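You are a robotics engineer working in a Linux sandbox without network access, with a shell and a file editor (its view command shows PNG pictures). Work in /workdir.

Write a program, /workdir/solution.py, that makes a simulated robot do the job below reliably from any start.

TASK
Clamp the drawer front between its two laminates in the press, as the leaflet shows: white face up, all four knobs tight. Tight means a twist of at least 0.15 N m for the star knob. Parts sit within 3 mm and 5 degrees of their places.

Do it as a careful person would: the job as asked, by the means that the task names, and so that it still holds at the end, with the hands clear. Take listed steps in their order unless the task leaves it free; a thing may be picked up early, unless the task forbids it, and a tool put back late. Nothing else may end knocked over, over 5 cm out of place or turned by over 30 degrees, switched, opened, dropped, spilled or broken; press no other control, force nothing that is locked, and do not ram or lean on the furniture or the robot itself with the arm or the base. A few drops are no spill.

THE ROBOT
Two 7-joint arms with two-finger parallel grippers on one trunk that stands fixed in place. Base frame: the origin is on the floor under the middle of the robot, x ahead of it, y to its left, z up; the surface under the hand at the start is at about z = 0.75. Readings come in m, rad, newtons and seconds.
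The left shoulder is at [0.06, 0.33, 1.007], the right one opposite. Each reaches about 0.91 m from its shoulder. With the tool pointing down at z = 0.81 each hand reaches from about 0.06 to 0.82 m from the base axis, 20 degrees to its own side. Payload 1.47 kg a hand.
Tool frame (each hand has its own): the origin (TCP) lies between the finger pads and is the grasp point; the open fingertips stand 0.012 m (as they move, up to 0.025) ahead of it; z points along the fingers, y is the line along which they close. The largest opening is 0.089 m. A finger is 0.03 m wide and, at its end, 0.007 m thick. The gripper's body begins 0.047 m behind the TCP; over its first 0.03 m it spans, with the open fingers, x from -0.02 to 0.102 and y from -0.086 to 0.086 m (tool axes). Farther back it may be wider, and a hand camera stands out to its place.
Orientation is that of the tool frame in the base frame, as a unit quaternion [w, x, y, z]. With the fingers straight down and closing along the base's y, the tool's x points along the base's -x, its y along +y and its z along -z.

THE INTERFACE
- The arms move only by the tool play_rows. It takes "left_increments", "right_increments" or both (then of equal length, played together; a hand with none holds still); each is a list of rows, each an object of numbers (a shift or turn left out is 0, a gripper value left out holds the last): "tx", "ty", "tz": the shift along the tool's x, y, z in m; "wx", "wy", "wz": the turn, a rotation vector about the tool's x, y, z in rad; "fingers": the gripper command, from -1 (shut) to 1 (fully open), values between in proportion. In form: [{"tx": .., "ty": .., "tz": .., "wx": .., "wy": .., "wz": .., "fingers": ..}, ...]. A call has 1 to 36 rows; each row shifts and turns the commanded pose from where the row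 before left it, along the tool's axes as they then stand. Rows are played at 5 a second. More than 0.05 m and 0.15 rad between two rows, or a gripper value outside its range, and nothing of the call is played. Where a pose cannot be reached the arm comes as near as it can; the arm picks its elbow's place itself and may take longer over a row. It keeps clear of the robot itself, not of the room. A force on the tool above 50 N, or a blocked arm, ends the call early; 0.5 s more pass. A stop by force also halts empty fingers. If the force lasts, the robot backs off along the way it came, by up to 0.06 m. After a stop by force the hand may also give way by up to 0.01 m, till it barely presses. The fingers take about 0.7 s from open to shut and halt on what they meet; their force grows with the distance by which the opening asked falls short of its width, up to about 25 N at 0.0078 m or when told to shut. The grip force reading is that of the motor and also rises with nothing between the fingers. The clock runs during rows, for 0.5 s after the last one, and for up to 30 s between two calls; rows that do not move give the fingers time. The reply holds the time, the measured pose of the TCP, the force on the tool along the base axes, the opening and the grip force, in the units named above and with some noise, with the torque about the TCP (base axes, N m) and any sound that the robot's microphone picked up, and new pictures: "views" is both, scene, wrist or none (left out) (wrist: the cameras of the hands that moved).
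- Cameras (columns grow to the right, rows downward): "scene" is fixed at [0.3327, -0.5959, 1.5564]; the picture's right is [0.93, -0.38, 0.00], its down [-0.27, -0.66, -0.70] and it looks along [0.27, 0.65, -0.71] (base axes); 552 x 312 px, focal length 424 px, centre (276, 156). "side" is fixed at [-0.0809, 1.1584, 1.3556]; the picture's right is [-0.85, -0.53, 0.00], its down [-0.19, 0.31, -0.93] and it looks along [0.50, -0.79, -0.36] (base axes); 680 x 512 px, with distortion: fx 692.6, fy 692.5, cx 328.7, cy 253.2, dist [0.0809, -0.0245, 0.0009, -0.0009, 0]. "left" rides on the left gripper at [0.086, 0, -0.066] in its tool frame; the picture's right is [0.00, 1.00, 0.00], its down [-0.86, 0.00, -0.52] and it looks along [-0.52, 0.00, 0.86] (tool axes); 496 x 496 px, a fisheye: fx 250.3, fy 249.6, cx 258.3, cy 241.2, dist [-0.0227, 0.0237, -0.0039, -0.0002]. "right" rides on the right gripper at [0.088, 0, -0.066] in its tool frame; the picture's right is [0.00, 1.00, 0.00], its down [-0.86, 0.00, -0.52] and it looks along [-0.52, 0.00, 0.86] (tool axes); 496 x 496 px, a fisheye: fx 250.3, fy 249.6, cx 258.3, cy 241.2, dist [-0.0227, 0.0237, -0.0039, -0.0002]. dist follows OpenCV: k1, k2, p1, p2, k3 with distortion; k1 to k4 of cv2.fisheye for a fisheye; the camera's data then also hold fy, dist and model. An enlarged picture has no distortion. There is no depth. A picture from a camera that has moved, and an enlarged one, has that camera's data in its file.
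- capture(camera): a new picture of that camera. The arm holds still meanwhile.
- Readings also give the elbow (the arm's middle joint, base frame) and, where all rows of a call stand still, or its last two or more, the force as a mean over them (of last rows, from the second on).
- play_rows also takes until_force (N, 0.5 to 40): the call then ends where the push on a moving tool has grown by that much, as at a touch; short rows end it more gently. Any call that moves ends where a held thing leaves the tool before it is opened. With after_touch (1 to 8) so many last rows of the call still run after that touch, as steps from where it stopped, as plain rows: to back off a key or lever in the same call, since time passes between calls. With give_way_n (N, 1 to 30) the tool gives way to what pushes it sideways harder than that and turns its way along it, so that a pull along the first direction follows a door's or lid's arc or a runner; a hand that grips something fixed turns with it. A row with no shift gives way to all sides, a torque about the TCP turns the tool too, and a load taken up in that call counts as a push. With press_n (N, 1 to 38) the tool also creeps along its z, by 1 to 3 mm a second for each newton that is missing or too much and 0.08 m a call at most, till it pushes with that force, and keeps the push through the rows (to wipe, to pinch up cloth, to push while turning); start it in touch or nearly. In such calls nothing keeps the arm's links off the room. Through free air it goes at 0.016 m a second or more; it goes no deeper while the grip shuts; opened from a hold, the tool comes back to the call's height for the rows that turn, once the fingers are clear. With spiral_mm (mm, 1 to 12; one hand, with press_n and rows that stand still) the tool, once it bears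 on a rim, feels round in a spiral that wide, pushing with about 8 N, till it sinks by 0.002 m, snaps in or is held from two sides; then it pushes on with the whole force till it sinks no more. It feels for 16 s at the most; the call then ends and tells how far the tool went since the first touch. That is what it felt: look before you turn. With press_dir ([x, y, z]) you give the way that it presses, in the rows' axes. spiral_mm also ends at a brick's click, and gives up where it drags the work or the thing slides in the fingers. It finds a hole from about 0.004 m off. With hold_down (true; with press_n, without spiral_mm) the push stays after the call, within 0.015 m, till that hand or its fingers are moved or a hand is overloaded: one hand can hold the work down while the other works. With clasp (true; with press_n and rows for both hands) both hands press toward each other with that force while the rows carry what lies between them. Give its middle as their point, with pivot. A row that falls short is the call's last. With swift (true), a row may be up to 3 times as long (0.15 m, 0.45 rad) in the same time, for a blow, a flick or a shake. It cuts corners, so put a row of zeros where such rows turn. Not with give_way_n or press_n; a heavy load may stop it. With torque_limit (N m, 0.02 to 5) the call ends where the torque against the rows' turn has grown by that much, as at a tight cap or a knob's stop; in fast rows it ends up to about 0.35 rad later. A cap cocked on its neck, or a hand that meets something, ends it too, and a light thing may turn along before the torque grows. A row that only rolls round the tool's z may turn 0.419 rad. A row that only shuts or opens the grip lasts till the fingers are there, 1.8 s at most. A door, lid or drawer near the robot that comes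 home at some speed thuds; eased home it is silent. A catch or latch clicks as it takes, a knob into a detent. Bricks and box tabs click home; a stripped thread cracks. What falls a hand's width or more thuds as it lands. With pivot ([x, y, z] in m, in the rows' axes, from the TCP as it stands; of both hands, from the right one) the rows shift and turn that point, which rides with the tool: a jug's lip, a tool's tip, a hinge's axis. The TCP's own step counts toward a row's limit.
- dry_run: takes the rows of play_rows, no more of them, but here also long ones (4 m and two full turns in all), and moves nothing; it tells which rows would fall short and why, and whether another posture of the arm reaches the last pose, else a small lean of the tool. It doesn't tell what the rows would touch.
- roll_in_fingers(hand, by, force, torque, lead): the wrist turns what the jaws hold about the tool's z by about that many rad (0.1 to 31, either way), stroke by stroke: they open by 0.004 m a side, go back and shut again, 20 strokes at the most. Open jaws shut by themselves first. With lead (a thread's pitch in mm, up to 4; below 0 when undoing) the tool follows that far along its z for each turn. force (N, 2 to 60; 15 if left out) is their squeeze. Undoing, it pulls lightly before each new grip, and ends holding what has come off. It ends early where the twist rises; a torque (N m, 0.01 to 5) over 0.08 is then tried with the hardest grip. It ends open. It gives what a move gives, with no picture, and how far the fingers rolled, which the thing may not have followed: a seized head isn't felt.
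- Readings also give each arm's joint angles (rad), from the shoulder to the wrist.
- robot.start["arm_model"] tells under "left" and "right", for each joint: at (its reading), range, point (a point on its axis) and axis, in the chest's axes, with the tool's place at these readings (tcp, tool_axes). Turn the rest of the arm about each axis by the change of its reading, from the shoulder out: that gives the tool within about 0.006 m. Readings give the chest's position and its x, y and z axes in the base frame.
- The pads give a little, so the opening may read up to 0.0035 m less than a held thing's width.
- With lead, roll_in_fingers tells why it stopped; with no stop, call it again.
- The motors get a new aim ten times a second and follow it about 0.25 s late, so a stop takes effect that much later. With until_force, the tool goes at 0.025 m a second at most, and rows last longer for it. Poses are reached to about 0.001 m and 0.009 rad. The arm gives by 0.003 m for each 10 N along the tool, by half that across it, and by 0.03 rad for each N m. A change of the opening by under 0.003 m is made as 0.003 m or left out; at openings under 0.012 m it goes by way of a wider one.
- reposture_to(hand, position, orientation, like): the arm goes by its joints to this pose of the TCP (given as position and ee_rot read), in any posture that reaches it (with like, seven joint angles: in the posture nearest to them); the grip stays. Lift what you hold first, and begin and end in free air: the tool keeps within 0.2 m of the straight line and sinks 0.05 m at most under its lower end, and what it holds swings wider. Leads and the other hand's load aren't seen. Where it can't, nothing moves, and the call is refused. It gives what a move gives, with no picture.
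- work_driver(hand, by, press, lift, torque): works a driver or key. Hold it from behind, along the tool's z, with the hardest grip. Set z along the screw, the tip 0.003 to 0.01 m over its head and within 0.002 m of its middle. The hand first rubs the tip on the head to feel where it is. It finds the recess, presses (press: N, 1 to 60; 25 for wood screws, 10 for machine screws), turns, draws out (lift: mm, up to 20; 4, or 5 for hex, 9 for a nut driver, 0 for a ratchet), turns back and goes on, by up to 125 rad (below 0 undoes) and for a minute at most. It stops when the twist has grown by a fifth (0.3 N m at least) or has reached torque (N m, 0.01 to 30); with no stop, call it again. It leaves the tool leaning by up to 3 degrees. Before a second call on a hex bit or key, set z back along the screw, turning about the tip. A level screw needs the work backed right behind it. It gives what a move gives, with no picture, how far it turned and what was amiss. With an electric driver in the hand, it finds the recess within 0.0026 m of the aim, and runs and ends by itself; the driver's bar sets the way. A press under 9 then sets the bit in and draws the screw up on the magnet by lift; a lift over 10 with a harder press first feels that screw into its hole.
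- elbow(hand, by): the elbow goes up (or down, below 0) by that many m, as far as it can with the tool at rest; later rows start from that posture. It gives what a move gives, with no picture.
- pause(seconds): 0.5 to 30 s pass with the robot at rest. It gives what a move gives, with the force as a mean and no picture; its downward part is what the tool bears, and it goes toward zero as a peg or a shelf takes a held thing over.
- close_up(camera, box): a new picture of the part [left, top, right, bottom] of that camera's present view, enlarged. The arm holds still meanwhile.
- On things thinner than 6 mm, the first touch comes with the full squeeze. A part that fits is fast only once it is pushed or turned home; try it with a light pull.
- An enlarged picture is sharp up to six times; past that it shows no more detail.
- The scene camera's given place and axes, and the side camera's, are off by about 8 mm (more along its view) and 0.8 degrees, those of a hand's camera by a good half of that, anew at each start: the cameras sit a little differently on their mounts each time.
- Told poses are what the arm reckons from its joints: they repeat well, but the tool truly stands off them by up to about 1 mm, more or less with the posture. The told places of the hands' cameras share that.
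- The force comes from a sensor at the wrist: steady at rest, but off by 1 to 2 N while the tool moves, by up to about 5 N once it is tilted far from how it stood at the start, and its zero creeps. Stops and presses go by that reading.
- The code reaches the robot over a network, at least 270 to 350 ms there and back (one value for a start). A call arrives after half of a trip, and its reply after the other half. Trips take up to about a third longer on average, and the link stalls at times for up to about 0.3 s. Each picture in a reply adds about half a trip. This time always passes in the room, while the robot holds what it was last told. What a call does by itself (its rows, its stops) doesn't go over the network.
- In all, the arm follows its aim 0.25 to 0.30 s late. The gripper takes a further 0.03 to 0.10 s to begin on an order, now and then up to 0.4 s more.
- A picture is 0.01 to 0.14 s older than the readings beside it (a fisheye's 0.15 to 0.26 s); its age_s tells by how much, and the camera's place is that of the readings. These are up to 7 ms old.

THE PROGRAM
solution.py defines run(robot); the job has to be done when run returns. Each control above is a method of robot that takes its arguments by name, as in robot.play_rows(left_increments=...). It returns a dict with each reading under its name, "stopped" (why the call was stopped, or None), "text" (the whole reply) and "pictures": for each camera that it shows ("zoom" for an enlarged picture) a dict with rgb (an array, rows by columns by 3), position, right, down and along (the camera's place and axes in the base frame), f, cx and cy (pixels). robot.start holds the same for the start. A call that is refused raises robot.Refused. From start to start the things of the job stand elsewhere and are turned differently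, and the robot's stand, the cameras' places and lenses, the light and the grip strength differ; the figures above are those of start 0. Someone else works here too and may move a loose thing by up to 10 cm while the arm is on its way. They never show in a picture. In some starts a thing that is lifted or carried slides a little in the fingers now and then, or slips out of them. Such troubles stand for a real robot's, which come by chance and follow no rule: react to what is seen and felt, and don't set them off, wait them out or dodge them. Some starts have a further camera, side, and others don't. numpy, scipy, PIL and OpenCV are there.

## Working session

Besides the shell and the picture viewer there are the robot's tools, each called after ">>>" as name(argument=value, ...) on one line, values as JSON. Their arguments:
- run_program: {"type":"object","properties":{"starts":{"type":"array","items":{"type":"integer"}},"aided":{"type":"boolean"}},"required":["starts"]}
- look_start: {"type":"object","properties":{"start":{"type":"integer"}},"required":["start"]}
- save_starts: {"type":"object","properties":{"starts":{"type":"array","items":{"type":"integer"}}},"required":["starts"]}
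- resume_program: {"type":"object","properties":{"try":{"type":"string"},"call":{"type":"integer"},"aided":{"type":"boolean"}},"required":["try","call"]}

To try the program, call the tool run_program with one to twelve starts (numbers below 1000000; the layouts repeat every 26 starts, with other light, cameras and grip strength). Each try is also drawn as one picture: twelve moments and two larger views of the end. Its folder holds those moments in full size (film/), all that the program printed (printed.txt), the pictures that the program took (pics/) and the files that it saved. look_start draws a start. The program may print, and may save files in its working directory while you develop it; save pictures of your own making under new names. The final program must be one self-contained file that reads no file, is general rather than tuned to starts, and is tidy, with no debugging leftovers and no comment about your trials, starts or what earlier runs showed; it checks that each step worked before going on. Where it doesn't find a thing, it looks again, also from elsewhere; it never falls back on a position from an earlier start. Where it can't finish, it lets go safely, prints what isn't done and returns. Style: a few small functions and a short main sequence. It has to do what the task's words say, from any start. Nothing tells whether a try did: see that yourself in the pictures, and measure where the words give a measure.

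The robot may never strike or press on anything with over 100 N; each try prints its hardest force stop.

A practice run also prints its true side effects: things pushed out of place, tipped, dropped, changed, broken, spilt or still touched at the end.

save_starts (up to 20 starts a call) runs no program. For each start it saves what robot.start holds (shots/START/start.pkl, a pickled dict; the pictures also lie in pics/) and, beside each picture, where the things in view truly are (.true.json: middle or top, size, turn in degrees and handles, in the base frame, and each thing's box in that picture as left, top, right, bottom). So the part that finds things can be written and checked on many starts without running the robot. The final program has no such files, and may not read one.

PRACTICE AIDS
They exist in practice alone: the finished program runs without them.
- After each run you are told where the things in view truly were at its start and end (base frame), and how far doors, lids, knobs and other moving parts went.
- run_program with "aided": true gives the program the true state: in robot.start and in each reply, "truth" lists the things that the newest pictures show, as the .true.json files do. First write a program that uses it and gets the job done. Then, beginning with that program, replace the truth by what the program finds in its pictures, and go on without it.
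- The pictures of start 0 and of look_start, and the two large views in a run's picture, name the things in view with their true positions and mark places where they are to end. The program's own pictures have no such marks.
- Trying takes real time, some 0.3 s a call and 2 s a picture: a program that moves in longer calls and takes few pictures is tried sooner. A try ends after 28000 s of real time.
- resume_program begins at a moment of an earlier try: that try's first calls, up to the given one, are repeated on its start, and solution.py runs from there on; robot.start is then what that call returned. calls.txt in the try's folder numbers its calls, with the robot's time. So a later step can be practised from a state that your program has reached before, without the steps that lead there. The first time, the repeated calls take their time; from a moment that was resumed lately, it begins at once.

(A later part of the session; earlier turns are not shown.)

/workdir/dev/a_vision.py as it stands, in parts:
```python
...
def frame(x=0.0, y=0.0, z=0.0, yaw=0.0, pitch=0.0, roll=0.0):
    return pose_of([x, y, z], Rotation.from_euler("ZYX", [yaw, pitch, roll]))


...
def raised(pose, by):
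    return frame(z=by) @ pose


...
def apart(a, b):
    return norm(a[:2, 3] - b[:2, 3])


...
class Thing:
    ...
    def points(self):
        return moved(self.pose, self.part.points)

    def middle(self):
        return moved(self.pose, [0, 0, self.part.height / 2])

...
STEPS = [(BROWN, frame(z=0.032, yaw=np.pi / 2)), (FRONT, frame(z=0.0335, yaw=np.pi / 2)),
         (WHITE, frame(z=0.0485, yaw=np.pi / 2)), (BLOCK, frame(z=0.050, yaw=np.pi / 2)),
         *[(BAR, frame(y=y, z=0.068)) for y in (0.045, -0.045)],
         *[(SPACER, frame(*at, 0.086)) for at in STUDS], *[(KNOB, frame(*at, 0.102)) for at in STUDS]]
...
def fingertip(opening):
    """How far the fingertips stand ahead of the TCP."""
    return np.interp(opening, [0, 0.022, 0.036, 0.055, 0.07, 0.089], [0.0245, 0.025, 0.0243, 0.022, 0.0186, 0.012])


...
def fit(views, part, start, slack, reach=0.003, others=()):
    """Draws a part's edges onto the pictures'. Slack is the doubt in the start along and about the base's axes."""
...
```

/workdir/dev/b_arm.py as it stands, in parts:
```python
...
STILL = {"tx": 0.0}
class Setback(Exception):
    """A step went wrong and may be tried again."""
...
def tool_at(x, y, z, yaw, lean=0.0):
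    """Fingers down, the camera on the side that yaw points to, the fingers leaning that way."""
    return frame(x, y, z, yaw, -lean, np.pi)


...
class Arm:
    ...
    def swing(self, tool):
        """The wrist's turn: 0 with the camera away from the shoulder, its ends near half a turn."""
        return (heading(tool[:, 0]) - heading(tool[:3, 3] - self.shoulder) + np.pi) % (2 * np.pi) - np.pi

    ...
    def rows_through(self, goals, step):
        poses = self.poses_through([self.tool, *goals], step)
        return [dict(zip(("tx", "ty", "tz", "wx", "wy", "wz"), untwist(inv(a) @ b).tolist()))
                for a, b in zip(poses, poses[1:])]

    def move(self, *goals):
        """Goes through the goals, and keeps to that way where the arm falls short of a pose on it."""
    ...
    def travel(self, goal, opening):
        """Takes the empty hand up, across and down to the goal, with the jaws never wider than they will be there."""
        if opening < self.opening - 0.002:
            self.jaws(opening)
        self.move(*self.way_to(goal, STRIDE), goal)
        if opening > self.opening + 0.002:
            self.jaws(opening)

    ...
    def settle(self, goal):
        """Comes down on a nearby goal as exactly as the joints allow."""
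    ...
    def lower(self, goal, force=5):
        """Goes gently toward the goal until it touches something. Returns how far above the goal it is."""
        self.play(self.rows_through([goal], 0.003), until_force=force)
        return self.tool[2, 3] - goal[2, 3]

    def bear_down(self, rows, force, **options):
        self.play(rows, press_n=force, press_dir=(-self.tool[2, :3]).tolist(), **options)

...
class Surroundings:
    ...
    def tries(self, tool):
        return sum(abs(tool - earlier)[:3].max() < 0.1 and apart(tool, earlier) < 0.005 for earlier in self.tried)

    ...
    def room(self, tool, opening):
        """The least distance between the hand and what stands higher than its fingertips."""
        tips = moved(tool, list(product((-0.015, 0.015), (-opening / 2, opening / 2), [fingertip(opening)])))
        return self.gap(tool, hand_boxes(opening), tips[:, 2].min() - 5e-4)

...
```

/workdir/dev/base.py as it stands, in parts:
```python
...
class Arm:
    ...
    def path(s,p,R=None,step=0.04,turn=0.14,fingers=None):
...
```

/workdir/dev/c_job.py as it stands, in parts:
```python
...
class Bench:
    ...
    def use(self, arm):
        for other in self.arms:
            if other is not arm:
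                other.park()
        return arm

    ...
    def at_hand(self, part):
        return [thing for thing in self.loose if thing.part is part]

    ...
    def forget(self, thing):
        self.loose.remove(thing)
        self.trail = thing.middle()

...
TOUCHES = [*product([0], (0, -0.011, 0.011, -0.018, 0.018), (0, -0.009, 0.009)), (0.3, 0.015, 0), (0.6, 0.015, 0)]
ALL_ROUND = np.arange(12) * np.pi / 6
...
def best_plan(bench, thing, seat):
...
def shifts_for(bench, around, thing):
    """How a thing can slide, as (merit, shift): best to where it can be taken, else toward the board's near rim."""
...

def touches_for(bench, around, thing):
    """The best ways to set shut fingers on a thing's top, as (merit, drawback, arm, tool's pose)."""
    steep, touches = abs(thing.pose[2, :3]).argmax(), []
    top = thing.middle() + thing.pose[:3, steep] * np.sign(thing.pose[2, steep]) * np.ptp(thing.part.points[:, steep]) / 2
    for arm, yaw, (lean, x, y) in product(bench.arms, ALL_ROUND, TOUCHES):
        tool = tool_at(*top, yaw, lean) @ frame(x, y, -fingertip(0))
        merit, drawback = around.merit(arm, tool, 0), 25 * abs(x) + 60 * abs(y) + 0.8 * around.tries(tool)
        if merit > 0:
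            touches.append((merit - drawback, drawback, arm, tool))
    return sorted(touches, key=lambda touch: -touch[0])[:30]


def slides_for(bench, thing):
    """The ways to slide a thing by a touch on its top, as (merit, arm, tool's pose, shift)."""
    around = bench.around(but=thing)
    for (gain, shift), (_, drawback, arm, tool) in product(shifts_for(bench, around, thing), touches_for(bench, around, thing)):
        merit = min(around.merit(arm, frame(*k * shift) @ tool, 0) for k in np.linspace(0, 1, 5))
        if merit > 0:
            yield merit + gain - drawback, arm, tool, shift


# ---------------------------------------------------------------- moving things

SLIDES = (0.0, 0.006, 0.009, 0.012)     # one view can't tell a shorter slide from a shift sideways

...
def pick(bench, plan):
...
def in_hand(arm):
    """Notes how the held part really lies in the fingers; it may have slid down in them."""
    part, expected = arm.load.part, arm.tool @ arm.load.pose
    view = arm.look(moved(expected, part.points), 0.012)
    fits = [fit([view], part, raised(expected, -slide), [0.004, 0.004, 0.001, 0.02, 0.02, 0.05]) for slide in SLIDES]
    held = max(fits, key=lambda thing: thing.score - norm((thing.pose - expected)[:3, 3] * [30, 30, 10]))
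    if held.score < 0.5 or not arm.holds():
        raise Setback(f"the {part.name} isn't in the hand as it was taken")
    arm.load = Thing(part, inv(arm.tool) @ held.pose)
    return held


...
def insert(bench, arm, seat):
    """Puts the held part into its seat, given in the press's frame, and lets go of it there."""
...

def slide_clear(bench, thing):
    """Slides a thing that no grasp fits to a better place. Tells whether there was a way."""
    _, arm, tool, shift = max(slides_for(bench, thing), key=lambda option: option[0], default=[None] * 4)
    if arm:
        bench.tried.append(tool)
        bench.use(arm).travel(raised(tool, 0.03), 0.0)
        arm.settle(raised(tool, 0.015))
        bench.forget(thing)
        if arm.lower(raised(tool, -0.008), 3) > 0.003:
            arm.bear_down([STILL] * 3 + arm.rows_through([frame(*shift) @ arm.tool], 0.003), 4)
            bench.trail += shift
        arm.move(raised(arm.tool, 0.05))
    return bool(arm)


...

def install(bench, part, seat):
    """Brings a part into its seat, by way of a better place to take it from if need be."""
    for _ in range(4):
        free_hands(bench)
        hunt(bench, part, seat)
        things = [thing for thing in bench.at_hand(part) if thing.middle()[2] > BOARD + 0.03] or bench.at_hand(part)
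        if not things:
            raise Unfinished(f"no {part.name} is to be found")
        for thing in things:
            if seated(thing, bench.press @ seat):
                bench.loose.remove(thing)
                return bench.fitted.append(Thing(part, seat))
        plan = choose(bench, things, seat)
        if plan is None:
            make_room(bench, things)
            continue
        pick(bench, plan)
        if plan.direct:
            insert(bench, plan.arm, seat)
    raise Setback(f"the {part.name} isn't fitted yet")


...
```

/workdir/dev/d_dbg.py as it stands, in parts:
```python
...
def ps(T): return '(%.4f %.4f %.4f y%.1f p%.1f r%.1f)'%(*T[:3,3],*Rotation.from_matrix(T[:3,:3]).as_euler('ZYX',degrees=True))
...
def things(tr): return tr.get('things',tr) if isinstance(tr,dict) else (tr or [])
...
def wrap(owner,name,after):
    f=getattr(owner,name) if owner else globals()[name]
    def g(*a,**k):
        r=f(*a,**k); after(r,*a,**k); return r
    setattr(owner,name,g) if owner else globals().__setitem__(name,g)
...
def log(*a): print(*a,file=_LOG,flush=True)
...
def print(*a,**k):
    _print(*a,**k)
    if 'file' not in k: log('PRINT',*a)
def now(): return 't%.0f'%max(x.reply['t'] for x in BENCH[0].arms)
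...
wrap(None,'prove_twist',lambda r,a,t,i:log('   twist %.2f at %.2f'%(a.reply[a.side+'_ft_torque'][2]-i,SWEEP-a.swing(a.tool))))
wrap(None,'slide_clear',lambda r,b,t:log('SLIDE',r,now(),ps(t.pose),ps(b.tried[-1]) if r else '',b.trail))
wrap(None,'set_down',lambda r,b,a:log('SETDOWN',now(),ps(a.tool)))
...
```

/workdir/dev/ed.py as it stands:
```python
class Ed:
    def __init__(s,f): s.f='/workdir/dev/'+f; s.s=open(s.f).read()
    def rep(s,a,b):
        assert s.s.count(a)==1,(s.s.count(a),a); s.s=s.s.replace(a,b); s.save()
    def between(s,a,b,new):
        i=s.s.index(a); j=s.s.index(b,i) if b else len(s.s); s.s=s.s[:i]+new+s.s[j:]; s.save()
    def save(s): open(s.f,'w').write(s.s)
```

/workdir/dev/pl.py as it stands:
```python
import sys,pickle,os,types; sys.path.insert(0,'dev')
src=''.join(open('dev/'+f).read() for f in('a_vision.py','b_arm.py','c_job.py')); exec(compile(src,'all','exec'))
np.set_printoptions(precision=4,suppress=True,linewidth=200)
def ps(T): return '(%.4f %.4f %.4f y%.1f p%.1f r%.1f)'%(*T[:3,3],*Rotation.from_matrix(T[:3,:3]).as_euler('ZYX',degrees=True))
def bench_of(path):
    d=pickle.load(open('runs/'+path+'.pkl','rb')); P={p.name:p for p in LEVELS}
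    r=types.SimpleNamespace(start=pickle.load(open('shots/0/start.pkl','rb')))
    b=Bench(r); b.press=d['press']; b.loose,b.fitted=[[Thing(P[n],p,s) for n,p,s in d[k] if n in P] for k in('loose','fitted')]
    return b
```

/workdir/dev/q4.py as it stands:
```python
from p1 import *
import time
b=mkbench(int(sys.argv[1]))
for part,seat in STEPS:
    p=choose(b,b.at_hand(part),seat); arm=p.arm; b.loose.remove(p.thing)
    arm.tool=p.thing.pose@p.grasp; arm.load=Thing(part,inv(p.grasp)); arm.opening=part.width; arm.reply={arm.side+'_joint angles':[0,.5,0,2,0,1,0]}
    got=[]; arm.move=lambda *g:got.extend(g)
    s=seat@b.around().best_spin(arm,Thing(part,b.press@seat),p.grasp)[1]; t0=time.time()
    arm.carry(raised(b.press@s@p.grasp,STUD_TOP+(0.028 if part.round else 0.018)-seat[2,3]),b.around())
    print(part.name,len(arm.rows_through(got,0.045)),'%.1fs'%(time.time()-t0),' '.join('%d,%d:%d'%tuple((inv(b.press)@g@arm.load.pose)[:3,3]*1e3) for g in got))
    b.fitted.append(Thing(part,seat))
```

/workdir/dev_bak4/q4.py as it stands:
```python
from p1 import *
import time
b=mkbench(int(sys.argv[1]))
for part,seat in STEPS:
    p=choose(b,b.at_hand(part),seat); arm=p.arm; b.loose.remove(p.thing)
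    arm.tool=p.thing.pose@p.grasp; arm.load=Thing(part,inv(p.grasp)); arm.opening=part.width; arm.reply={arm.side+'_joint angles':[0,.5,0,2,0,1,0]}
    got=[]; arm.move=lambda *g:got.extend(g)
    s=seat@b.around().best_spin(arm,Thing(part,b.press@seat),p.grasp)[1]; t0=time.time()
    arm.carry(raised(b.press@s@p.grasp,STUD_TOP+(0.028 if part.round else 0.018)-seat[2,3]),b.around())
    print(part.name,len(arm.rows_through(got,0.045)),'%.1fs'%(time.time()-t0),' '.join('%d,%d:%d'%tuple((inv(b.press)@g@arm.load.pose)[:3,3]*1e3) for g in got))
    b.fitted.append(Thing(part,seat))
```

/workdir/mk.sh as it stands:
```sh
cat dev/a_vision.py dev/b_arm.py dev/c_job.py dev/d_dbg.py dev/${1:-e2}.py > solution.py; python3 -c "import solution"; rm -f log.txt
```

```bash
cd /workdir && cat > /tmp/e.py <<'EOF'
import sys; sys.path.insert(0,'dev')
from ed import Ed
e=Ed('c_job.py')
e.between('def touches_for(','# ---------------------------------------------------------------- moving','''def touches_for(bench, around, thing):
    """The ways to set shut fingers on a thing's top, as (merit, arm, tool's pose)."""
    steep = abs(thing.pose[2, :3]).argmax()
    top = thing.middle() + thing.pose[:3, steep] * np.sign(thing.pose[2, steep]) * np.ptp(thing.part.points[:, steep]) / 2
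    for arm, yaw, (lean, x, y) in product(bench.arms, ALL_ROUND, TOUCHES):
        tool = tool_at(*top, yaw, lean) @ frame(x, y, -fingertip(0))
        merit = around.merit(arm, tool, 0)
        if merit > 0:
            yield merit - 25 * abs(x) - 60 * abs(y) - 0.8 * around.tries(tool), arm, tool


def best_slide(bench, thing):
    """The best way to slide a thing by a touch on its top, as (arm, tool's pose, shift), or None."""
    around = bench.around(but=thing)
    pairs = product(shifts_for(bench, around, thing), touches_for(bench, around, thing))
    for (_, shift), (_, arm, tool) in sorted(pairs, key=lambda pair: -pair[0][0] - pair[1][0]):
        if all(around.merit(arm, frame(*k * shift) @ tool, 0) > 0 for k in np.linspace(1, 0.1, 10)):
            return arm, tool, shift
    return None


''')
e.between('def slide_clear(','def install(','''def slide(bench, thing, arm, tool, shift):
    bench.tried.append(tool)
    bench.use(arm).travel(raised(tool, 0.03), 0.0)
    arm.settle(raised(tool, 0.015))
    bench.forget(thing)
    if arm.lower(raised(tool, -0.008), 3) > 0.003:
        arm.bear_down([STILL] * 3 + arm.rows_through([frame(*shift) @ arm.tool], 0.003), 4)
        bench.trail += shift
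    arm.move(raised(arm.tool, 0.05))


def make_room(bench, things):
    """Frees one of the things that no grasp fits: slides it, or else takes its nearest loose neighbour away."""
    for thing in things:
        way = best_slide(bench, thing)
        if way:
            return slide(bench, thing, *way)
    thing = things[0]
    for other in sorted(bench.loose, key=lambda other: apart(other.pose, thing.pose)):
        near = apart(other.pose, thing.pose) < other.part.radius + thing.part.radius + 0.02
        plan = best_plan(bench, other, dict(STEPS)[other.part]) if near else None
        if plan:
            return pick(bench, plan)
    bench.forget(thing)
    raise Setback(f"no {thing.part.name} can be taken as it lies")


''')
e.rep('''[fit([view], part, raised(expected, -slide), [0.004, 0.004, 0.001, 0.02, 0.02, 0.05]) for slide in SLIDES]''','''[fit([view], part, raised(expected, -sag), [0.004, 0.004, 0.001, 0.02, 0.02, 0.05]) for sag in SAGS]''')
e.rep('''SLIDES = (0.0, 0.006, 0.009, 0.012)     # one view can't tell a shorter slide from a shift sideways''','''SAGS = (0.0, 0.006, 0.009, 0.012)   # of a part in the fingers; one view can't tell a smaller one from a shift sideways''')
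e=Ed('d_dbg.py')
e.rep("wrap(None,'slide_clear',lambda r,b,t:log('SLIDE',r,now(),ps(t.pose),ps(b.tried[-1]) if r else '',b.trail))","wrap(None,'slide',lambda r,b,t,a,tool,sh:log('SLIDE',now(),ps(t.pose),ps(tool),sh))")
EOF
python3 /tmp/e.py; cat > dev/q1.py <<'EOF'
from pl import *
import time
for r in sys.argv[1:]:
  b=bench_of(r+'/end'); part,seat=STEPS[len(b.fitted)]
  for t in b.at_hand(part):
    t0=time.time()
    p=best_plan(b,t,seat); t1=time.time()
    if p: continue
    o=best_slide(b,t)
    print(r,part.name,ps(inv(b.press)@t.pose),'%.0fs %.0fs'%(t1-t0,time.time()-t1))
    if o: a,tool,sh=o; print('    ',a.side,ps(inv(b.press)@tool),sh,'room %.4f'%min(b.around(but=t).room(frame(*k*sh)@tool,0) for k in np.linspace(0,1,11)),'swing %.2f'%a.swing(tool))
EOF
OMP_NUM_THREADS=1 python3 dev/q1.py 032_start1 032_start6 029_start2 029_start5 029_start7 029_start14 029_start17 025_start8; tail -3 runs/032_start1/calls.txt runs/032_start6/calls.txt; grep -c . runs/033_start102/calls.txt
```

```text
032_start1 spacer (-0.0573 -0.0607 0.0227 y0.5 p0.0 r0.0) 3s 12s
     left (-0.0573 -0.0787 0.0572 y-90.0 p0.0 r180.0) [-0.0215 -0.0127  0.    ] room 0.0077 swing -0.95
032_start6 spacer (-0.0393 -0.0337 0.0268 y-2.2 p11.0 r-17.3) 0s 2s
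     right (-0.0464 -0.0128 0.0607 y90.0 p0.0 r180.0) [-0.0473  0.0281  0.0011] room 0.0017 swing 0.85
029_start2 bar (0.0043 -0.1311 0.0124 y1.5 p-0.1 r-89.9) 1s 6s
     left (0.0041 -0.1221 0.0479 y-89.9 p0.0 r180.0) [-0.09   -0.0023 -0.0001] room 0.0130 swing -1.01
029_start5 bar (0.2441 -0.3128 0.0000 y133.3 p0.0 r0.0) 0s 3s
     right (0.2426 -0.3128 0.0467 y-0.0 p-34.4 r180.0) [-0.0182 -0.0172  0.    ] room 0.0498 swing -0.17
029_start7 white laminate (0.0067 0.1503 0.0170 y144.3 p1.2 r31.6) 0s 2s
     left (0.0072 0.1509 0.0428 y0.2 p0.0 r180.0) [-0.1012  0.0733 -0.0027] room 0.0224 swing 0.12
029_start14 spacer (0.1618 -0.0468 0.0000 y0.6 p0.0 r0.0) 1s 10s
029_start17 spacer (-0.0768 0.0169 0.0000 y0.1 p0.0 r0.0) 4s 18s
     left (-0.0948 0.0168 0.0345 y0.3 p0.0 r180.0) [-0.0217 -0.0124  0.    ] room 0.0063 swing 0.59
025_start8 brown laminate (-0.0041 0.1306 0.0100 y0.2 p0.0 r0.0) 0s 3s
     left (-0.0041 0.1306 0.0360 y-90.0 p0.0 r-180.0) [-0.0001  0.025   0.    ] room 0.0156 swing -1.42
247tail: option used in invalid context -- 3
```

```bash
cd /workdir && OMP_NUM_THREADS=1 python3 dev/q4.py 3 | cut -c1-220 | sed -n '3p;7,8p;11p'; sh mk.sh e0
```

```text
white laminate 15 0.5s 10,332:28 9,304:28 8,276:28 7,249:28 6,221:28 5,193:76 5,166:124 4,138:128 3,110:128 2,83:132 1,55:132 0,27:132 0,0:128 0,0:127
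spacer 18 0.9s 160,-345:17 146,-319:17 132,-293:17 118,-267:17 104,-241:17 90,-215:29 76,-189:29 62,-163:29 48,-137:81 35,-111:97 21,-85:113 7,-59:113 -6,-33:113 -20,-7:125 -34,18:129 -48,45:129 -48,45:138
spacer 14 0.5s -108,-316:16 -102,-288:16 -96,-261:16 -90,-234:16 -84,-207:24 -78,-180:28 -72,-153:41 -66,-126:85 -60,-99:125 -54,-72:129 -48,-45:129 -48,-45:137
knob 11 0.7s 129,-105:25 107,-86:105 85,-67:129 63,-48:129 40,-29:129 18,-11:129 -3,7:129 -25,26:129 -48,45:129 -48,45:138
```

>>> run_program(starts=[102,103,120,123,130,131,132,133,134,135,137,139])

```text
start 102: the program ran to its end; ended at 1745 s after 609 calls; force stops 0; side effects: none; picture: runs/035_start102/film.png
truly, at the start (base frame, m): brown backing laminate middle [0.605, 0.375, 0.779], turned 0.0 degrees; plywood drawer front middle [0.605, 0.461, 0.785], turned 0.0 degrees; white face laminate middle [0.605, 0.547, 0.779], turned 0.0 degrees; red pressing block middle [0.605, 0.055, 0.787], turned 0.0 degrees; clamping bar middle [0.605, -0.017, 0.777], turned 0.0 degrees; clamping bar middle [0.8, -0.058, 0.777], turned 4.0 degrees; steel spacer middle [0.502, -0.181, 0.755], turned 39.0 degrees; steel spacer middle [0.75, -0.156, 0.773], turned -55.0 degrees; steel spacer middle [0.708, -0.103, 0.773], turned -135.0 degrees; steel spacer middle [0.758, -0.109, 0.773], turned 152.0 degrees; star knob middle [0.725, 0.32, 0.779], turned -90.0 degrees; star knob middle [0.725, 0.25, 0.779], turned -90.0 degrees; star knob middle [0.725, 0.18, 0.779], turned -90.0 degrees; star knob middle [0.725, 0.11, 0.779], turned -90.0 degrees; laminate chip middle [0.39, -0.065, 0.751], turned -30.0 degrees; laminate press middle [0.595, 0.215, 0.823], turned -90.0 degrees
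truly, at the end (base frame, m): brown backing laminate middle [0.595, 0.215, 0.8], turned -91.0 degrees; plywood drawer front middle [0.595, 0.214, 0.808], turned -90.0 degrees; white face laminate middle [0.595, 0.215, 0.816], turned -90.0 degrees; red pressing block middle [0.595, 0.214, 0.826], turned -90.0 degrees; clamping bar middle [0.595, 0.26, 0.844], turned -1.0 degrees; clamping bar middle [0.594, 0.169, 0.844], turned 0.0 degrees; steel spacer middle [0.642, 0.169, 0.858], turned 97.0 degrees; steel spacer middle [0.547, 0.26, 0.858], turned -68.0 degrees; steel spacer middle [0.643, 0.259, 0.858], turned -114.0 degrees; steel spacer middle [0.547, 0.169, 0.858], turned -177.0 degrees; star knob middle [0.643, 0.169, 0.874], turned 180.0 degrees; star knob middle [0.643, 0.259, 0.874], turned 82.0 degrees; star knob middle [0.547, 0.17, 0.874], turned -70.0 degrees; star knob middle [0.547, 0.26, 0.874], turned -132.0 degrees; used sanding disc middle [0.535, 0.705, 0.851], turned -90.0 degrees; grinder pad middle [0.535, 0.705, 0.844], turned to 0.0 degrees (shut 0.0, open 360.0)
truly, parts that move: grinder pad turns from 0 (shut) to 360 (open) degrees: 0 at the start, 0 to 0 on the way, 0 at the end
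The press is loaded and all four knobs are tight.
real 3553

start 103: the program ran to its end; ended at 1670 s after 578 calls; force stops 0; side effects: none; picture: runs/035_start103/film.png
truly, at the start (base frame, m): brown backing laminate middle [0.605, 0.275, 0.779], turned 0.0 degrees; plywood drawer front middle [0.605, 0.361, 0.785], turned 0.0 degrees; white face laminate middle [0.605, 0.447, 0.779], turned 0.0 degrees; red pressing block middle [0.605, -0.045, 0.787], turned 0.0 degrees; clamping bar middle [0.605, -0.117, 0.777], turned 0.0 degrees; clamping bar middle [0.759, -0.223, 0.777], turned 108.0 degrees; steel spacer middle [0.425, -0.163, 0.755], turned 158.0 degrees; steel spacer middle [0.615, -0.224, 0.773], turned -125.0 degrees; steel spacer middle [0.693, -0.176, 0.773], turned 149.0 degrees; steel spacer middle [0.721, -0.125, 0.773], turned 38.0 degrees; star knob middle [0.725, 0.22, 0.779], turned -90.0 degrees; star knob middle [0.725, 0.15, 0.779], turned -90.0 degrees; star knob middle [0.725, 0.08, 0.779], turned -90.0 degrees; star knob middle [0.725, 0.01, 0.779], turned -90.0 degrees; laminate chip middle [0.39, -0.165, 0.751], turned -30.0 degrees; laminate press middle [0.595, 0.115, 0.823], turned -90.0 degrees
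truly, at the end (base frame, m): brown backing laminate middle [0.595, 0.114, 0.8], turned -90.0 degrees; plywood drawer front middle [0.595, 0.114, 0.808], turned -90.0 degrees; white face laminate middle [0.595, 0.114, 0.816], turned -90.0 degrees; red pressing block middle [0.596, 0.115, 0.826], turned -90.0 degrees; clamping bar middle [0.596, 0.069, 0.844], turned 0.0 degrees; clamping bar middle [0.594, 0.161, 0.844], turned 180.0 degrees; steel spacer middle [0.643, 0.069, 0.858], turned -173.0 degrees; steel spacer middle [0.547, 0.07, 0.858], turned -104.0 degrees; steel spacer middle [0.643, 0.16, 0.858], turned 174.0 degrees; steel spacer middle [0.547, 0.159, 0.858], turned 67.0 degrees; star knob middle [0.643, 0.07, 0.874], turned -60.0 degrees; star knob middle [0.643, 0.16, 0.874], turned -156.0 degrees; star knob middle [0.547, 0.07, 0.874], turned 120.0 degrees; star knob middle [0.547, 0.16, 0.874], turned -154.0 degrees; used sanding disc middle [0.535, 0.605, 0.851], turned -90.0 degrees; grinder pad middle [0.535, 0.605, 0.844], turned to 0.0 degrees (shut 0.0, open 360.0)
truly, parts that move: grinder pad turns from 0 (shut) to 360 (open) degrees: 0 at the start, 0 to 0 on the way, 0 at the end
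The press is loaded and all four knobs are tight.
real 3489

start 120: the program ran to its end; ended at 1632 s after 571 calls; force stops 0; side effects: none; picture: runs/035_start120/film.png
truly, at the start (base frame, m): brown backing laminate middle [0.605, 0.275, 0.779], turned 0.0 degrees; plywood drawer front middle [0.605, 0.361, 0.785], turned 0.0 degrees; white face laminate middle [0.605, 0.447, 0.779], turned 0.0 degrees; red pressing block middle [0.605, -0.045, 0.787], turned 0.0 degrees; clamping bar middle [0.605, -0.117, 0.777], turned 0.0 degrees; clamping bar middle [0.7, -0.169, 0.777], turned 16.0 degrees; steel spacer middle [0.56, -0.285, 0.755], turned -77.0 degrees; steel spacer middle [0.574, -0.175, 0.773], turned 133.0 degrees; steel spacer middle [0.738, -0.253, 0.773], turned 106.0 degrees; steel spacer middle [0.779, -0.255, 0.773], turned -112.0 degrees; star knob middle [0.725, 0.22, 0.779], turned -90.0 degrees; star knob middle [0.725, 0.15, 0.779], turned -90.0 degrees; star knob middle [0.725, 0.08, 0.779], turned -90.0 degrees; star knob middle [0.725, 0.01, 0.779], turned -90.0 degrees; laminate press middle [0.595, 0.115, 0.823], turned -90.0 degrees; laminate chip middle [0.39, -0.165, 0.751], turned -30.0 degrees
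truly, at the end (base frame, m): brown backing laminate middle [0.595, 0.114, 0.8], turned -90.0 degrees; plywood drawer front middle [0.595, 0.115, 0.808], turned -90.0 degrees; white face laminate middle [0.595, 0.115, 0.816], turned -90.0 degrees; red pressing block middle [0.595, 0.115, 0.826], turned -90.0 degrees; clamping bar middle [0.595, 0.07, 0.844], turned 1.0 degrees; clamping bar middle [0.595, 0.16, 0.844], turned 0.0 degrees; steel spacer middle [0.642, 0.07, 0.858], turned -9.0 degrees; steel spacer middle [0.643, 0.16, 0.858], turned 161.0 degrees; steel spacer middle [0.546, 0.07, 0.858], turned 164.0 degrees; steel spacer middle [0.547, 0.16, 0.858], turned -67.0 degrees; star knob middle [0.642, 0.07, 0.874], turned -50.0 degrees; star knob middle [0.643, 0.16, 0.874], turned 120.0 degrees; star knob middle [0.546, 0.07, 0.874], turned -120.0 degrees; star knob middle [0.547, 0.16, 0.874], turned -131.0 degrees; used sanding disc middle [0.535, 0.605, 0.851], turned -90.0 degrees; grinder pad middle [0.535, 0.605, 0.844], turned to 0.0 degrees (shut 0.0, open 360.0)
truly, parts that move: grinder pad turns from 0 (shut) to 360 (open) degrees: 0 at the start, 0 to 0 on the way, 0 at the end
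Trying again: the right arm was stopped: stopped in row 10 (right hand): the held thing left the tool; the commanded pose is now the measured one.
Trying again: the knob needs another grasp.
The press is loaded and all four knobs are tight.
real 3285

start 123: the program ran to its end; ended at 1507 s after 538 calls; force stops 0; side effects: none; picture: runs/035_start123/film.png
truly, at the start (base frame, m): brown backing laminate middle [0.605, 0.275, 0.779], turned 0.0 degrees; plywood drawer front middle [0.605, 0.361, 0.785], turned 0.0 degrees; white face laminate middle [0.605, 0.447, 0.779], turned 0.0 degrees; red pressing block middle [0.605, -0.045, 0.787], turned 0.0 degrees; clamping bar middle [0.605, -0.117, 0.777], turned 0.0 degrees; clamping bar middle [0.631, -0.175, 0.777], turned -3.0 degrees; steel spacer middle [0.446, -0.184, 0.755], turned 12.0 degrees; steel spacer middle [0.775, -0.237, 0.773], turned 107.0 degrees; steel spacer middle [0.728, -0.124, 0.773], turned -136.0 degrees; steel spacer middle [0.784, -0.148, 0.773], turned -140.0 degrees; star knob middle [0.725, 0.22, 0.779], turned -90.0 degrees; star knob middle [0.725, 0.15, 0.779], turned -90.0 degrees; star knob middle [0.725, 0.08, 0.779], turned -90.0 degrees; star knob middle [0.725, 0.01, 0.779], turned -90.0 degrees; laminate press middle [0.595, 0.115, 0.823], turned -90.0 degrees; laminate chip middle [0.39, -0.165, 0.751], turned -30.0 degrees
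truly, at the end (base frame, m): brown backing laminate middle [0.595, 0.114, 0.8], turned -90.0 degrees; plywood drawer front middle [0.595, 0.115, 0.808], turned -90.0 degrees; white face laminate middle [0.595, 0.114, 0.816], turned -91.0 degrees; red pressing block middle [0.595, 0.114, 0.826], turned -90.0 degrees; clamping bar middle [0.595, 0.069, 0.844], turned -1.0 degrees; clamping bar middle [0.595, 0.16, 0.844], turned 0.0 degrees; steel spacer middle [0.643, 0.069, 0.858], turned -6.0 degrees; steel spacer middle [0.547, 0.069, 0.858], turned 164.0 degrees; steel spacer middle [0.643, 0.159, 0.858], turned -114.0 degrees; steel spacer middle [0.548, 0.159, 0.858], turned -108.0 degrees; star knob middle [0.643, 0.069, 0.874], turned -111.0 degrees; star knob middle [0.643, 0.159, 0.874], turned 120.0 degrees; star knob middle [0.547, 0.07, 0.874], turned 157.0 degrees; star knob middle [0.547, 0.16, 0.874], turned 150.0 degrees; used sanding disc middle [0.535, 0.605, 0.851], turned -90.0 degrees; grinder pad middle [0.535, 0.605, 0.844], turned to 0.0 degrees (shut 0.0, open 360.0)
truly, parts that move: grinder pad turns from 0 (shut) to 360 (open) degrees: 0 at the start, 0 to 0 on the way, 0 at the end
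The press is loaded and all four knobs are tight.
real 3259

start 130: the program ran to its end; ended at 1671 s after 592 calls; force stops 0; side effects: none; picture: runs/035_start130/film.png
truly, at the start (base frame, m): brown backing laminate middle [0.605, 0.275, 0.779], turned 0.0 degrees; plywood drawer front middle [0.605, 0.361, 0.785], turned 0.0 degrees; white face laminate middle [0.605, 0.447, 0.779], turned 0.0 degrees; red pressing block middle [0.605, -0.045, 0.787], turned 0.0 degrees; clamping bar middle [0.63, -0.114, 0.777], turned -177.0 degrees; clamping bar middle [0.741, -0.228, 0.777], turned -92.0 degrees; steel spacer middle [0.484, -0.178, 0.773], turned -32.0 degrees; steel spacer middle [0.605, -0.169, 0.773], turned -76.0 degrees; steel spacer middle [0.57, -0.231, 0.773], turned -142.0 degrees; steel spacer middle [0.701, -0.17, 0.773], turned 70.0 degrees; star knob middle [0.725, 0.22, 0.779], turned -90.0 degrees; star knob middle [0.725, 0.15, 0.779], turned -90.0 degrees; star knob middle [0.725, 0.08, 0.779], turned -90.0 degrees; star knob middle [0.725, 0.01, 0.779], turned -90.0 degrees; laminate chip middle [0.39, -0.165, 0.751], turned -30.0 degrees; laminate press middle [0.595, 0.115, 0.823], turned -90.0 degrees
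truly, at the end (base frame, m): brown backing laminate middle [0.595, 0.114, 0.8], turned -90.0 degrees; plywood drawer front middle [0.596, 0.114, 0.808], turned -90.0 degrees; white face laminate middle [0.596, 0.114, 0.816], turned -90.0 degrees; red pressing block middle [0.596, 0.115, 0.826], turned -90.0 degrees; clamping bar middle [0.596, 0.069, 0.844], turned 180.0 degrees; clamping bar middle [0.594, 0.16, 0.844], turned 180.0 degrees; steel spacer middle [0.643, 0.069, 0.858], turned -18.0 degrees; steel spacer middle [0.548, 0.07, 0.858], turned -53.0 degrees; steel spacer middle [0.547, 0.16, 0.858], turned -114.0 degrees; steel spacer middle [0.643, 0.159, 0.858], turned 102.0 degrees; star knob middle [0.643, 0.069, 0.874], turned -57.0 degrees; star knob middle [0.643, 0.159, 0.874], turned 120.0 degrees; star knob middle [0.547, 0.07, 0.874], turned 137.0 degrees; star knob middle [0.547, 0.16, 0.874], turned -173.0 degrees; used sanding disc middle [0.535, 0.605, 0.851], turned -90.0 degrees; grinder pad middle [0.535, 0.605, 0.844], turned to 0.0 degrees (shut 0.0, open 360.0)
truly, parts that move: grinder pad turns from 0 (shut) to 360 (open) degrees: 0 at the start, 0 to 0 on the way, 0 at the end
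The press is loaded and all four knobs are tight.
real 3511

start 131: the program ran to its end; ended at 1886 s after 671 calls; force stops 0; side effects: none; picture: runs/035_start131/film.png
truly, at the start (base frame, m): brown backing laminate middle [0.605, 0.225, 0.779], turned 0.0 degrees; plywood drawer front middle [0.605, 0.311, 0.785], turned 0.0 degrees; white face laminate middle [0.605, 0.397, 0.779], turned 0.0 degrees; red pressing block middle [0.605, -0.095, 0.787], turned 0.0 degrees; clamping bar middle [0.692, -0.165, 0.777], turned -173.0 degrees; clamping bar middle [0.605, -0.221, 0.777], turned 0.0 degrees; steel spacer middle [0.479, -0.222, 0.773], turned 2.0 degrees; steel spacer middle [0.64, -0.266, 0.773], turned 123.0 degrees; steel spacer middle [0.8, -0.197, 0.773], turned -157.0 degrees; steel spacer middle [0.679, -0.335, 0.755], turned -22.0 degrees; star knob middle [0.725, 0.17, 0.779], turned -90.0 degrees; star knob middle [0.725, 0.1, 0.779], turned -90.0 degrees; star knob middle [0.725, 0.03, 0.779], turned -90.0 degrees; star knob middle [0.725, -0.04, 0.779], turned -90.0 degrees; laminate press middle [0.595, 0.065, 0.823], turned -90.0 degrees; laminate chip middle [0.39, -0.215, 0.751], turned -30.0 degrees
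truly, at the end (base frame, m): brown backing laminate middle [0.595, 0.065, 0.8], turned -90.0 degrees; plywood drawer front middle [0.595, 0.066, 0.808], turned -90.0 degrees; white face laminate middle [0.595, 0.064, 0.816], turned -90.0 degrees; red pressing block middle [0.595, 0.065, 0.826], turned 90.0 degrees; clamping bar middle [0.596, 0.019, 0.844], turned 180.0 degrees; clamping bar middle [0.594, 0.111, 0.844], turned 0.0 degrees; steel spacer middle [0.643, 0.02, 0.858], turned 15.0 degrees; steel spacer middle [0.644, 0.11, 0.858], turned 143.0 degrees; steel spacer middle [0.547, 0.11, 0.858], turned -126.0 degrees; steel spacer middle [0.547, 0.02, 0.858], turned 97.0 degrees; star knob middle [0.643, 0.02, 0.874], turned -58.0 degrees; star knob middle [0.547, 0.02, 0.874], turned 152.0 degrees; star knob middle [0.547, 0.11, 0.874], turned 163.0 degrees; star knob middle [0.643, 0.11, 0.874], turned -132.0 degrees; used sanding disc middle [0.535, 0.555, 0.851], turned -90.0 degrees; grinder pad middle [0.535, 0.555, 0.844], turned to 0.0 degrees (shut 0.0, open 360.0)
truly, parts that move: grinder pad turns from 0 (shut) to 360 (open) degrees: 0 at the start, 0 to 0 on the way, 0 at the end
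Trying again: the right arm was stopped: stopped in row 4 (right hand): the held thing left the tool; the commanded pose is now the measured one.
Trying again: the right arm was stopped: stopped in row 10 (right hand): the held thing left the tool; the commanded pose is now the measured one.
Trying again: the right arm was stopped: stopped in row 5 (right hand): the held thing left the tool; the commanded pose is now the measured one.
Trying again: the spacer isn't where it was seen.
The press is loaded and all four knobs are tight.
real 3665

start 132: the program ran to its end; ended at 1682 s after 602 calls; force stops 0; side effects: none; picture: runs/035_start132/film.png
truly, at the start (base frame, m): brown backing laminate middle [0.605, 0.275, 0.779], turned 0.0 degrees; plywood drawer front middle [0.605, 0.361, 0.785], turned 0.0 degrees; white face laminate middle [0.605, 0.447, 0.779], turned 0.0 degrees; red pressing block middle [0.605, -0.045, 0.787], turned 0.0 degrees; clamping bar middle [0.605, -0.117, 0.777], turned 0.0 degrees; clamping bar middle [0.605, -0.171, 0.777], turned 0.0 degrees; steel spacer middle [0.528, -0.271, 0.755], turned 31.0 degrees; steel spacer middle [0.792, -0.196, 0.773], turned -163.0 degrees; steel spacer middle [0.62, -0.217, 0.773], turned 2.0 degrees; steel spacer middle [0.712, -0.169, 0.773], turned 151.0 degrees; star knob middle [0.725, 0.22, 0.779], turned -90.0 degrees; star knob middle [0.725, 0.15, 0.779], turned -90.0 degrees; star knob middle [0.709, 0.086, 0.779], turned 147.0 degrees; star knob middle [0.725, 0.01, 0.779], turned -90.0 degrees; laminate press middle [0.595, 0.115, 0.823], turned -90.0 degrees; laminate chip middle [0.39, -0.165, 0.751], turned -30.0 degrees
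truly, at the end (base frame, m): brown backing laminate middle [0.595, 0.115, 0.8], turned -90.0 degrees; plywood drawer front middle [0.595, 0.114, 0.808], turned -90.0 degrees; white face laminate middle [0.595, 0.114, 0.816], turned -90.0 degrees; red pressing block middle [0.595, 0.115, 0.826], turned -90.0 degrees; clamping bar middle [0.595, 0.069, 0.844], turned 0.0 degrees; clamping bar middle [0.594, 0.161, 0.844], turned 0.0 degrees; steel spacer middle [0.642, 0.07, 0.858], turned 127.0 degrees; steel spacer middle [0.547, 0.16, 0.858], turned -133.0 degrees; steel spacer middle [0.643, 0.16, 0.858], turned 31.0 degrees; steel spacer middle [0.547, 0.071, 0.858], turned -177.0 degrees; star knob middle [0.643, 0.07, 0.874], turned -91.0 degrees; star knob middle [0.643, 0.16, 0.874], turned -31.0 degrees; star knob middle [0.547, 0.16, 0.874], turned -174.0 degrees; star knob middle [0.547, 0.07, 0.874], turned 139.0 degrees; used sanding disc middle [0.535, 0.605, 0.851], turned -90.0 degrees; grinder pad middle [0.535, 0.605, 0.844], turned to 0.0 degrees (shut 0.0, open 360.0)
truly, parts that move: grinder pad turns from 0 (shut) to 360 (open) degrees: 0 at the start, 0 to 0 on the way, 0 at the end
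Trying again: the spacer isn't where it was seen.
Trying again: the right arm was stopped: stopped in row 17 (right hand): the held thing left the tool; the commanded pose is now the measured one.
Trying again: the fingers didn't get the spacer.
The press is loaded and all four knobs are tight.
real 3277

start 133: the program ran to its end; ended at 1683 s after 594 calls; force stops 0; side effects: none; picture: runs/035_start133/film.png
truly, at the start (base frame, m): brown backing laminate middle [0.605, 0.275, 0.779], turned 0.0 degrees; plywood drawer front middle [0.605, 0.361, 0.785], turned 0.0 degrees; white face laminate middle [0.605, 0.447, 0.779], turned 0.0 degrees; red pressing block middle [0.605, -0.045, 0.787], turned 0.0 degrees; clamping bar middle [0.605, -0.117, 0.777], turned 0.0 degrees; clamping bar middle [0.703, -0.181, 0.777], turned 173.0 degrees; steel spacer middle [0.486, -0.201, 0.773], turned 88.0 degrees; steel spacer middle [0.755, -0.23, 0.773], turned -3.0 degrees; steel spacer middle [0.595, -0.16, 0.773], turned 141.0 degrees; steel spacer middle [0.674, -0.251, 0.773], turned -37.0 degrees; star knob middle [0.725, 0.22, 0.779], turned -90.0 degrees; star knob middle [0.725, 0.15, 0.779], turned -90.0 degrees; star knob middle [0.725, 0.08, 0.779], turned -90.0 degrees; star knob middle [0.725, 0.01, 0.779], turned -90.0 degrees; laminate chip middle [0.39, -0.165, 0.751], turned -30.0 degrees; laminate press middle [0.595, 0.115, 0.823], turned -90.0 degrees
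truly, at the end (base frame, m): brown backing laminate middle [0.595, 0.114, 0.8], turned -90.0 degrees; plywood drawer front middle [0.595, 0.115, 0.808], turned -90.0 degrees; white face laminate middle [0.595, 0.114, 0.816], turned -90.0 degrees; red pressing block middle [0.594, 0.114, 0.826], turned -90.0 degrees; clamping bar middle [0.596, 0.159, 0.844], turned 0.0 degrees; clamping bar middle [0.595, 0.069, 0.844], turned 179.0 degrees; steel spacer middle [0.644, 0.069, 0.858], turned 75.0 degrees; steel spacer middle [0.547, 0.159, 0.858], turned 22.0 degrees; steel spacer middle [0.644, 0.159, 0.858], turned 141.0 degrees; steel spacer middle [0.547, 0.069, 0.858], turned 23.0 degrees; star knob middle [0.643, 0.07, 0.874], turned -109.0 degrees; star knob middle [0.643, 0.16, 0.874], turned 120.0 degrees; star knob middle [0.547, 0.07, 0.874], turned 103.0 degrees; star knob middle [0.547, 0.16, 0.874], turned 150.0 degrees; used sanding disc middle [0.535, 0.605, 0.851], turned -90.0 degrees; grinder pad middle [0.535, 0.605, 0.844], turned to 0.0 degrees (shut 0.0, open 360.0)
truly, parts that move: grinder pad turns from 0 (shut) to 360 (open) degrees: 0 at the start, 0 to 0 on the way, 0 at the end
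Trying again: the right arm was stopped: stopped in row 6 (right hand): the held thing left the tool; the commanded pose is now the measured one.
Trying again: the spacer isn't where it was seen.
Trying again: the knob needs another grasp.
The press is loaded and all four knobs are tight.
real 3293

start 134: the simulator could not run this start; take another

start 135: the simulator could not run this start; take another

start 137: the program ran to its end; ended at 1581 s after 550 calls; force stops 0; side effects: none; picture: runs/035_start137/film.png
truly, at the start (base frame, m): brown backing laminate middle [0.605, 0.275, 0.779], turned 0.0 degrees; plywood drawer front middle [0.605, 0.361, 0.785], turned 0.0 degrees; white face laminate middle [0.605, 0.447, 0.779], turned 0.0 degrees; red pressing block middle [0.605, -0.045, 0.787], turned 0.0 degrees; clamping bar middle [0.605, -0.117, 0.777], turned 0.0 degrees; clamping bar middle [0.605, -0.171, 0.777], turned 0.0 degrees; steel spacer middle [0.442, -0.158, 0.755], turned 24.0 degrees; steel spacer middle [0.724, -0.252, 0.773], turned -159.0 degrees; steel spacer middle [0.602, -0.23, 0.773], turned -179.0 degrees; steel spacer middle [0.791, -0.192, 0.773], turned -156.0 degrees; star knob middle [0.725, 0.22, 0.779], turned -90.0 degrees; star knob middle [0.725, 0.15, 0.779], turned -90.0 degrees; star knob middle [0.725, 0.08, 0.779], turned -90.0 degrees; star knob middle [0.725, 0.01, 0.779], turned -90.0 degrees; laminate press middle [0.595, 0.115, 0.823], turned -90.0 degrees; laminate chip middle [0.39, -0.165, 0.751], turned -30.0 degrees
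truly, at the end (base frame, m): brown backing laminate middle [0.595, 0.115, 0.8], turned -90.0 degrees; plywood drawer front middle [0.595, 0.115, 0.808], turned -90.0 degrees; white face laminate middle [0.595, 0.114, 0.816], turned -90.0 degrees; red pressing block middle [0.595, 0.114, 0.826], turned -90.0 degrees; clamping bar middle [0.596, 0.07, 0.844], turned 0.0 degrees; clamping bar middle [0.594, 0.161, 0.844], turned 0.0 degrees; steel spacer middle [0.643, 0.07, 0.858], turned -8.0 degrees; steel spacer middle [0.547, 0.07, 0.858], turned -113.0 degrees; steel spacer middle [0.643, 0.16, 0.858], turned -158.0 degrees; steel spacer middle [0.547, 0.16, 0.858], turned -123.0 degrees; star knob middle [0.643, 0.07, 0.874], turned -123.0 degrees; star knob middle [0.643, 0.16, 0.874], turned 120.0 degrees; star knob middle [0.547, 0.07, 0.874], turned -120.0 degrees; star knob middle [0.547, 0.16, 0.874], turned 152.0 degrees; used sanding disc middle [0.535, 0.605, 0.851], turned -90.0 degrees; grinder pad middle [0.535, 0.605, 0.844], turned to 0.0 degrees (shut 0.0, open 360.0)
truly, parts that move: grinder pad turns from 0 (shut) to 360 (open) degrees: 0 at the start, 0 to 0 on the way, 0 at the end
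Trying again: the bar isn't where it was seen.
Trying again: the knob needs another grasp.
The press is loaded and all four knobs are tight.
real 3238

start 139: the program ran to its end; ended at 1736 s after 615 calls; force stops 0; side effects: none; picture: runs/035_start139/film.png
truly, at the start (base frame, m): brown backing laminate middle [0.605, 0.275, 0.779], turned 0.0 degrees; plywood drawer front middle [0.605, 0.361, 0.785], turned 0.0 degrees; white face laminate middle [0.605, 0.447, 0.779], turned 0.0 degrees; red pressing block middle [0.605, -0.045, 0.787], turned 0.0 degrees; clamping bar middle [0.605, -0.117, 0.777], turned 0.0 degrees; clamping bar middle [0.605, -0.171, 0.777], turned 0.0 degrees; steel spacer middle [0.51, -0.187, 0.773], turned -141.0 degrees; steel spacer middle [0.638, -0.208, 0.773], turned 173.0 degrees; steel spacer middle [0.705, -0.22, 0.773], turned -150.0 degrees; steel spacer middle [0.72, -0.178, 0.773], turned -87.0 degrees; star knob middle [0.725, 0.22, 0.779], turned -90.0 degrees; star knob middle [0.725, 0.15, 0.779], turned -90.0 degrees; star knob middle [0.725, 0.08, 0.779], turned -90.0 degrees; star knob middle [0.725, 0.01, 0.779], turned -90.0 degrees; laminate press middle [0.595, 0.115, 0.823], turned -90.0 degrees; press kit board middle [0.72, 0.115, 0.764], turned -90.0 degrees
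truly, at the end (base frame, m): brown backing laminate middle [0.595, 0.115, 0.8], turned -90.0 degrees; plywood drawer front middle [0.595, 0.114, 0.808], turned -90.0 degrees; white face laminate middle [0.595, 0.115, 0.816], turned -90.0 degrees; red pressing block middle [0.595, 0.115, 0.826], turned -90.0 degrees; clamping bar middle [0.595, 0.07, 0.844], turned 0.0 degrees; clamping bar middle [0.595, 0.16, 0.844], turned 0.0 degrees; steel spacer middle [0.643, 0.069, 0.858], turned -127.0 degrees; steel spacer middle [0.643, 0.159, 0.857], turned -154.0 degrees; steel spacer middle [0.546, 0.07, 0.858], turned -108.0 degrees; steel spacer middle [0.548, 0.16, 0.858], turned -111.0 degrees; star knob middle [0.643, 0.069, 0.874], turned -93.0 degrees; star knob middle [0.643, 0.159, 0.873], turned -33.0 degrees; star knob middle [0.547, 0.07, 0.874], turned 133.0 degrees; star knob middle [0.547, 0.16, 0.874], turned -169.0 degrees; used sanding disc middle [0.535, 0.605, 0.851], turned -90.0 degrees; grinder pad middle [0.535, 0.605, 0.844], turned to 0.0 degrees (shut 0.0, open 360.0)
truly, parts that move: grinder pad turns from 0 (shut) to 360 (open) degrees: 0 at the start, 0 to 0 on the way, 0 at the end
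The press is loaded and all four knobs are tight.
real 3496
```

```bash
cd /workdir; ls; cp -r dev dev_bak5; wc -l dev/a_vision.py dev/b_arm.py dev/c_job.py dev/d_dbg.py; cat mk.sh; ls runs | tail -30
```

```text
dev
dev_bak1
dev_bak2
dev_bak3
dev_bak4
mk.sh
pics
runs
shots
solution.py
start0
v
  493 dev/a_vision.py
  303 dev/b_arm.py
  582 dev/c_job.py
  126 dev/d_dbg.py
 1504 total
cat dev/a_vision.py dev/b_arm.py dev/c_job.py dev/d_dbg.py dev/${1:-e2}.py > solution.py; python3 -c "import solution"; rm -f log.txt
032_start3
032_start4
032_start5
032_start6
032_start9
033_start100
033_start101
033_start102
033_start103
033_start110
033_start112
033_start116
033_start119
033_start120
033_start121
033_start123
033_start124
034_start123
035_start102
035_start103
035_start120
035_start123
035_start130
035_start131
035_start132
035_start133
035_start134
035_start135
035_start137
035_start139
```

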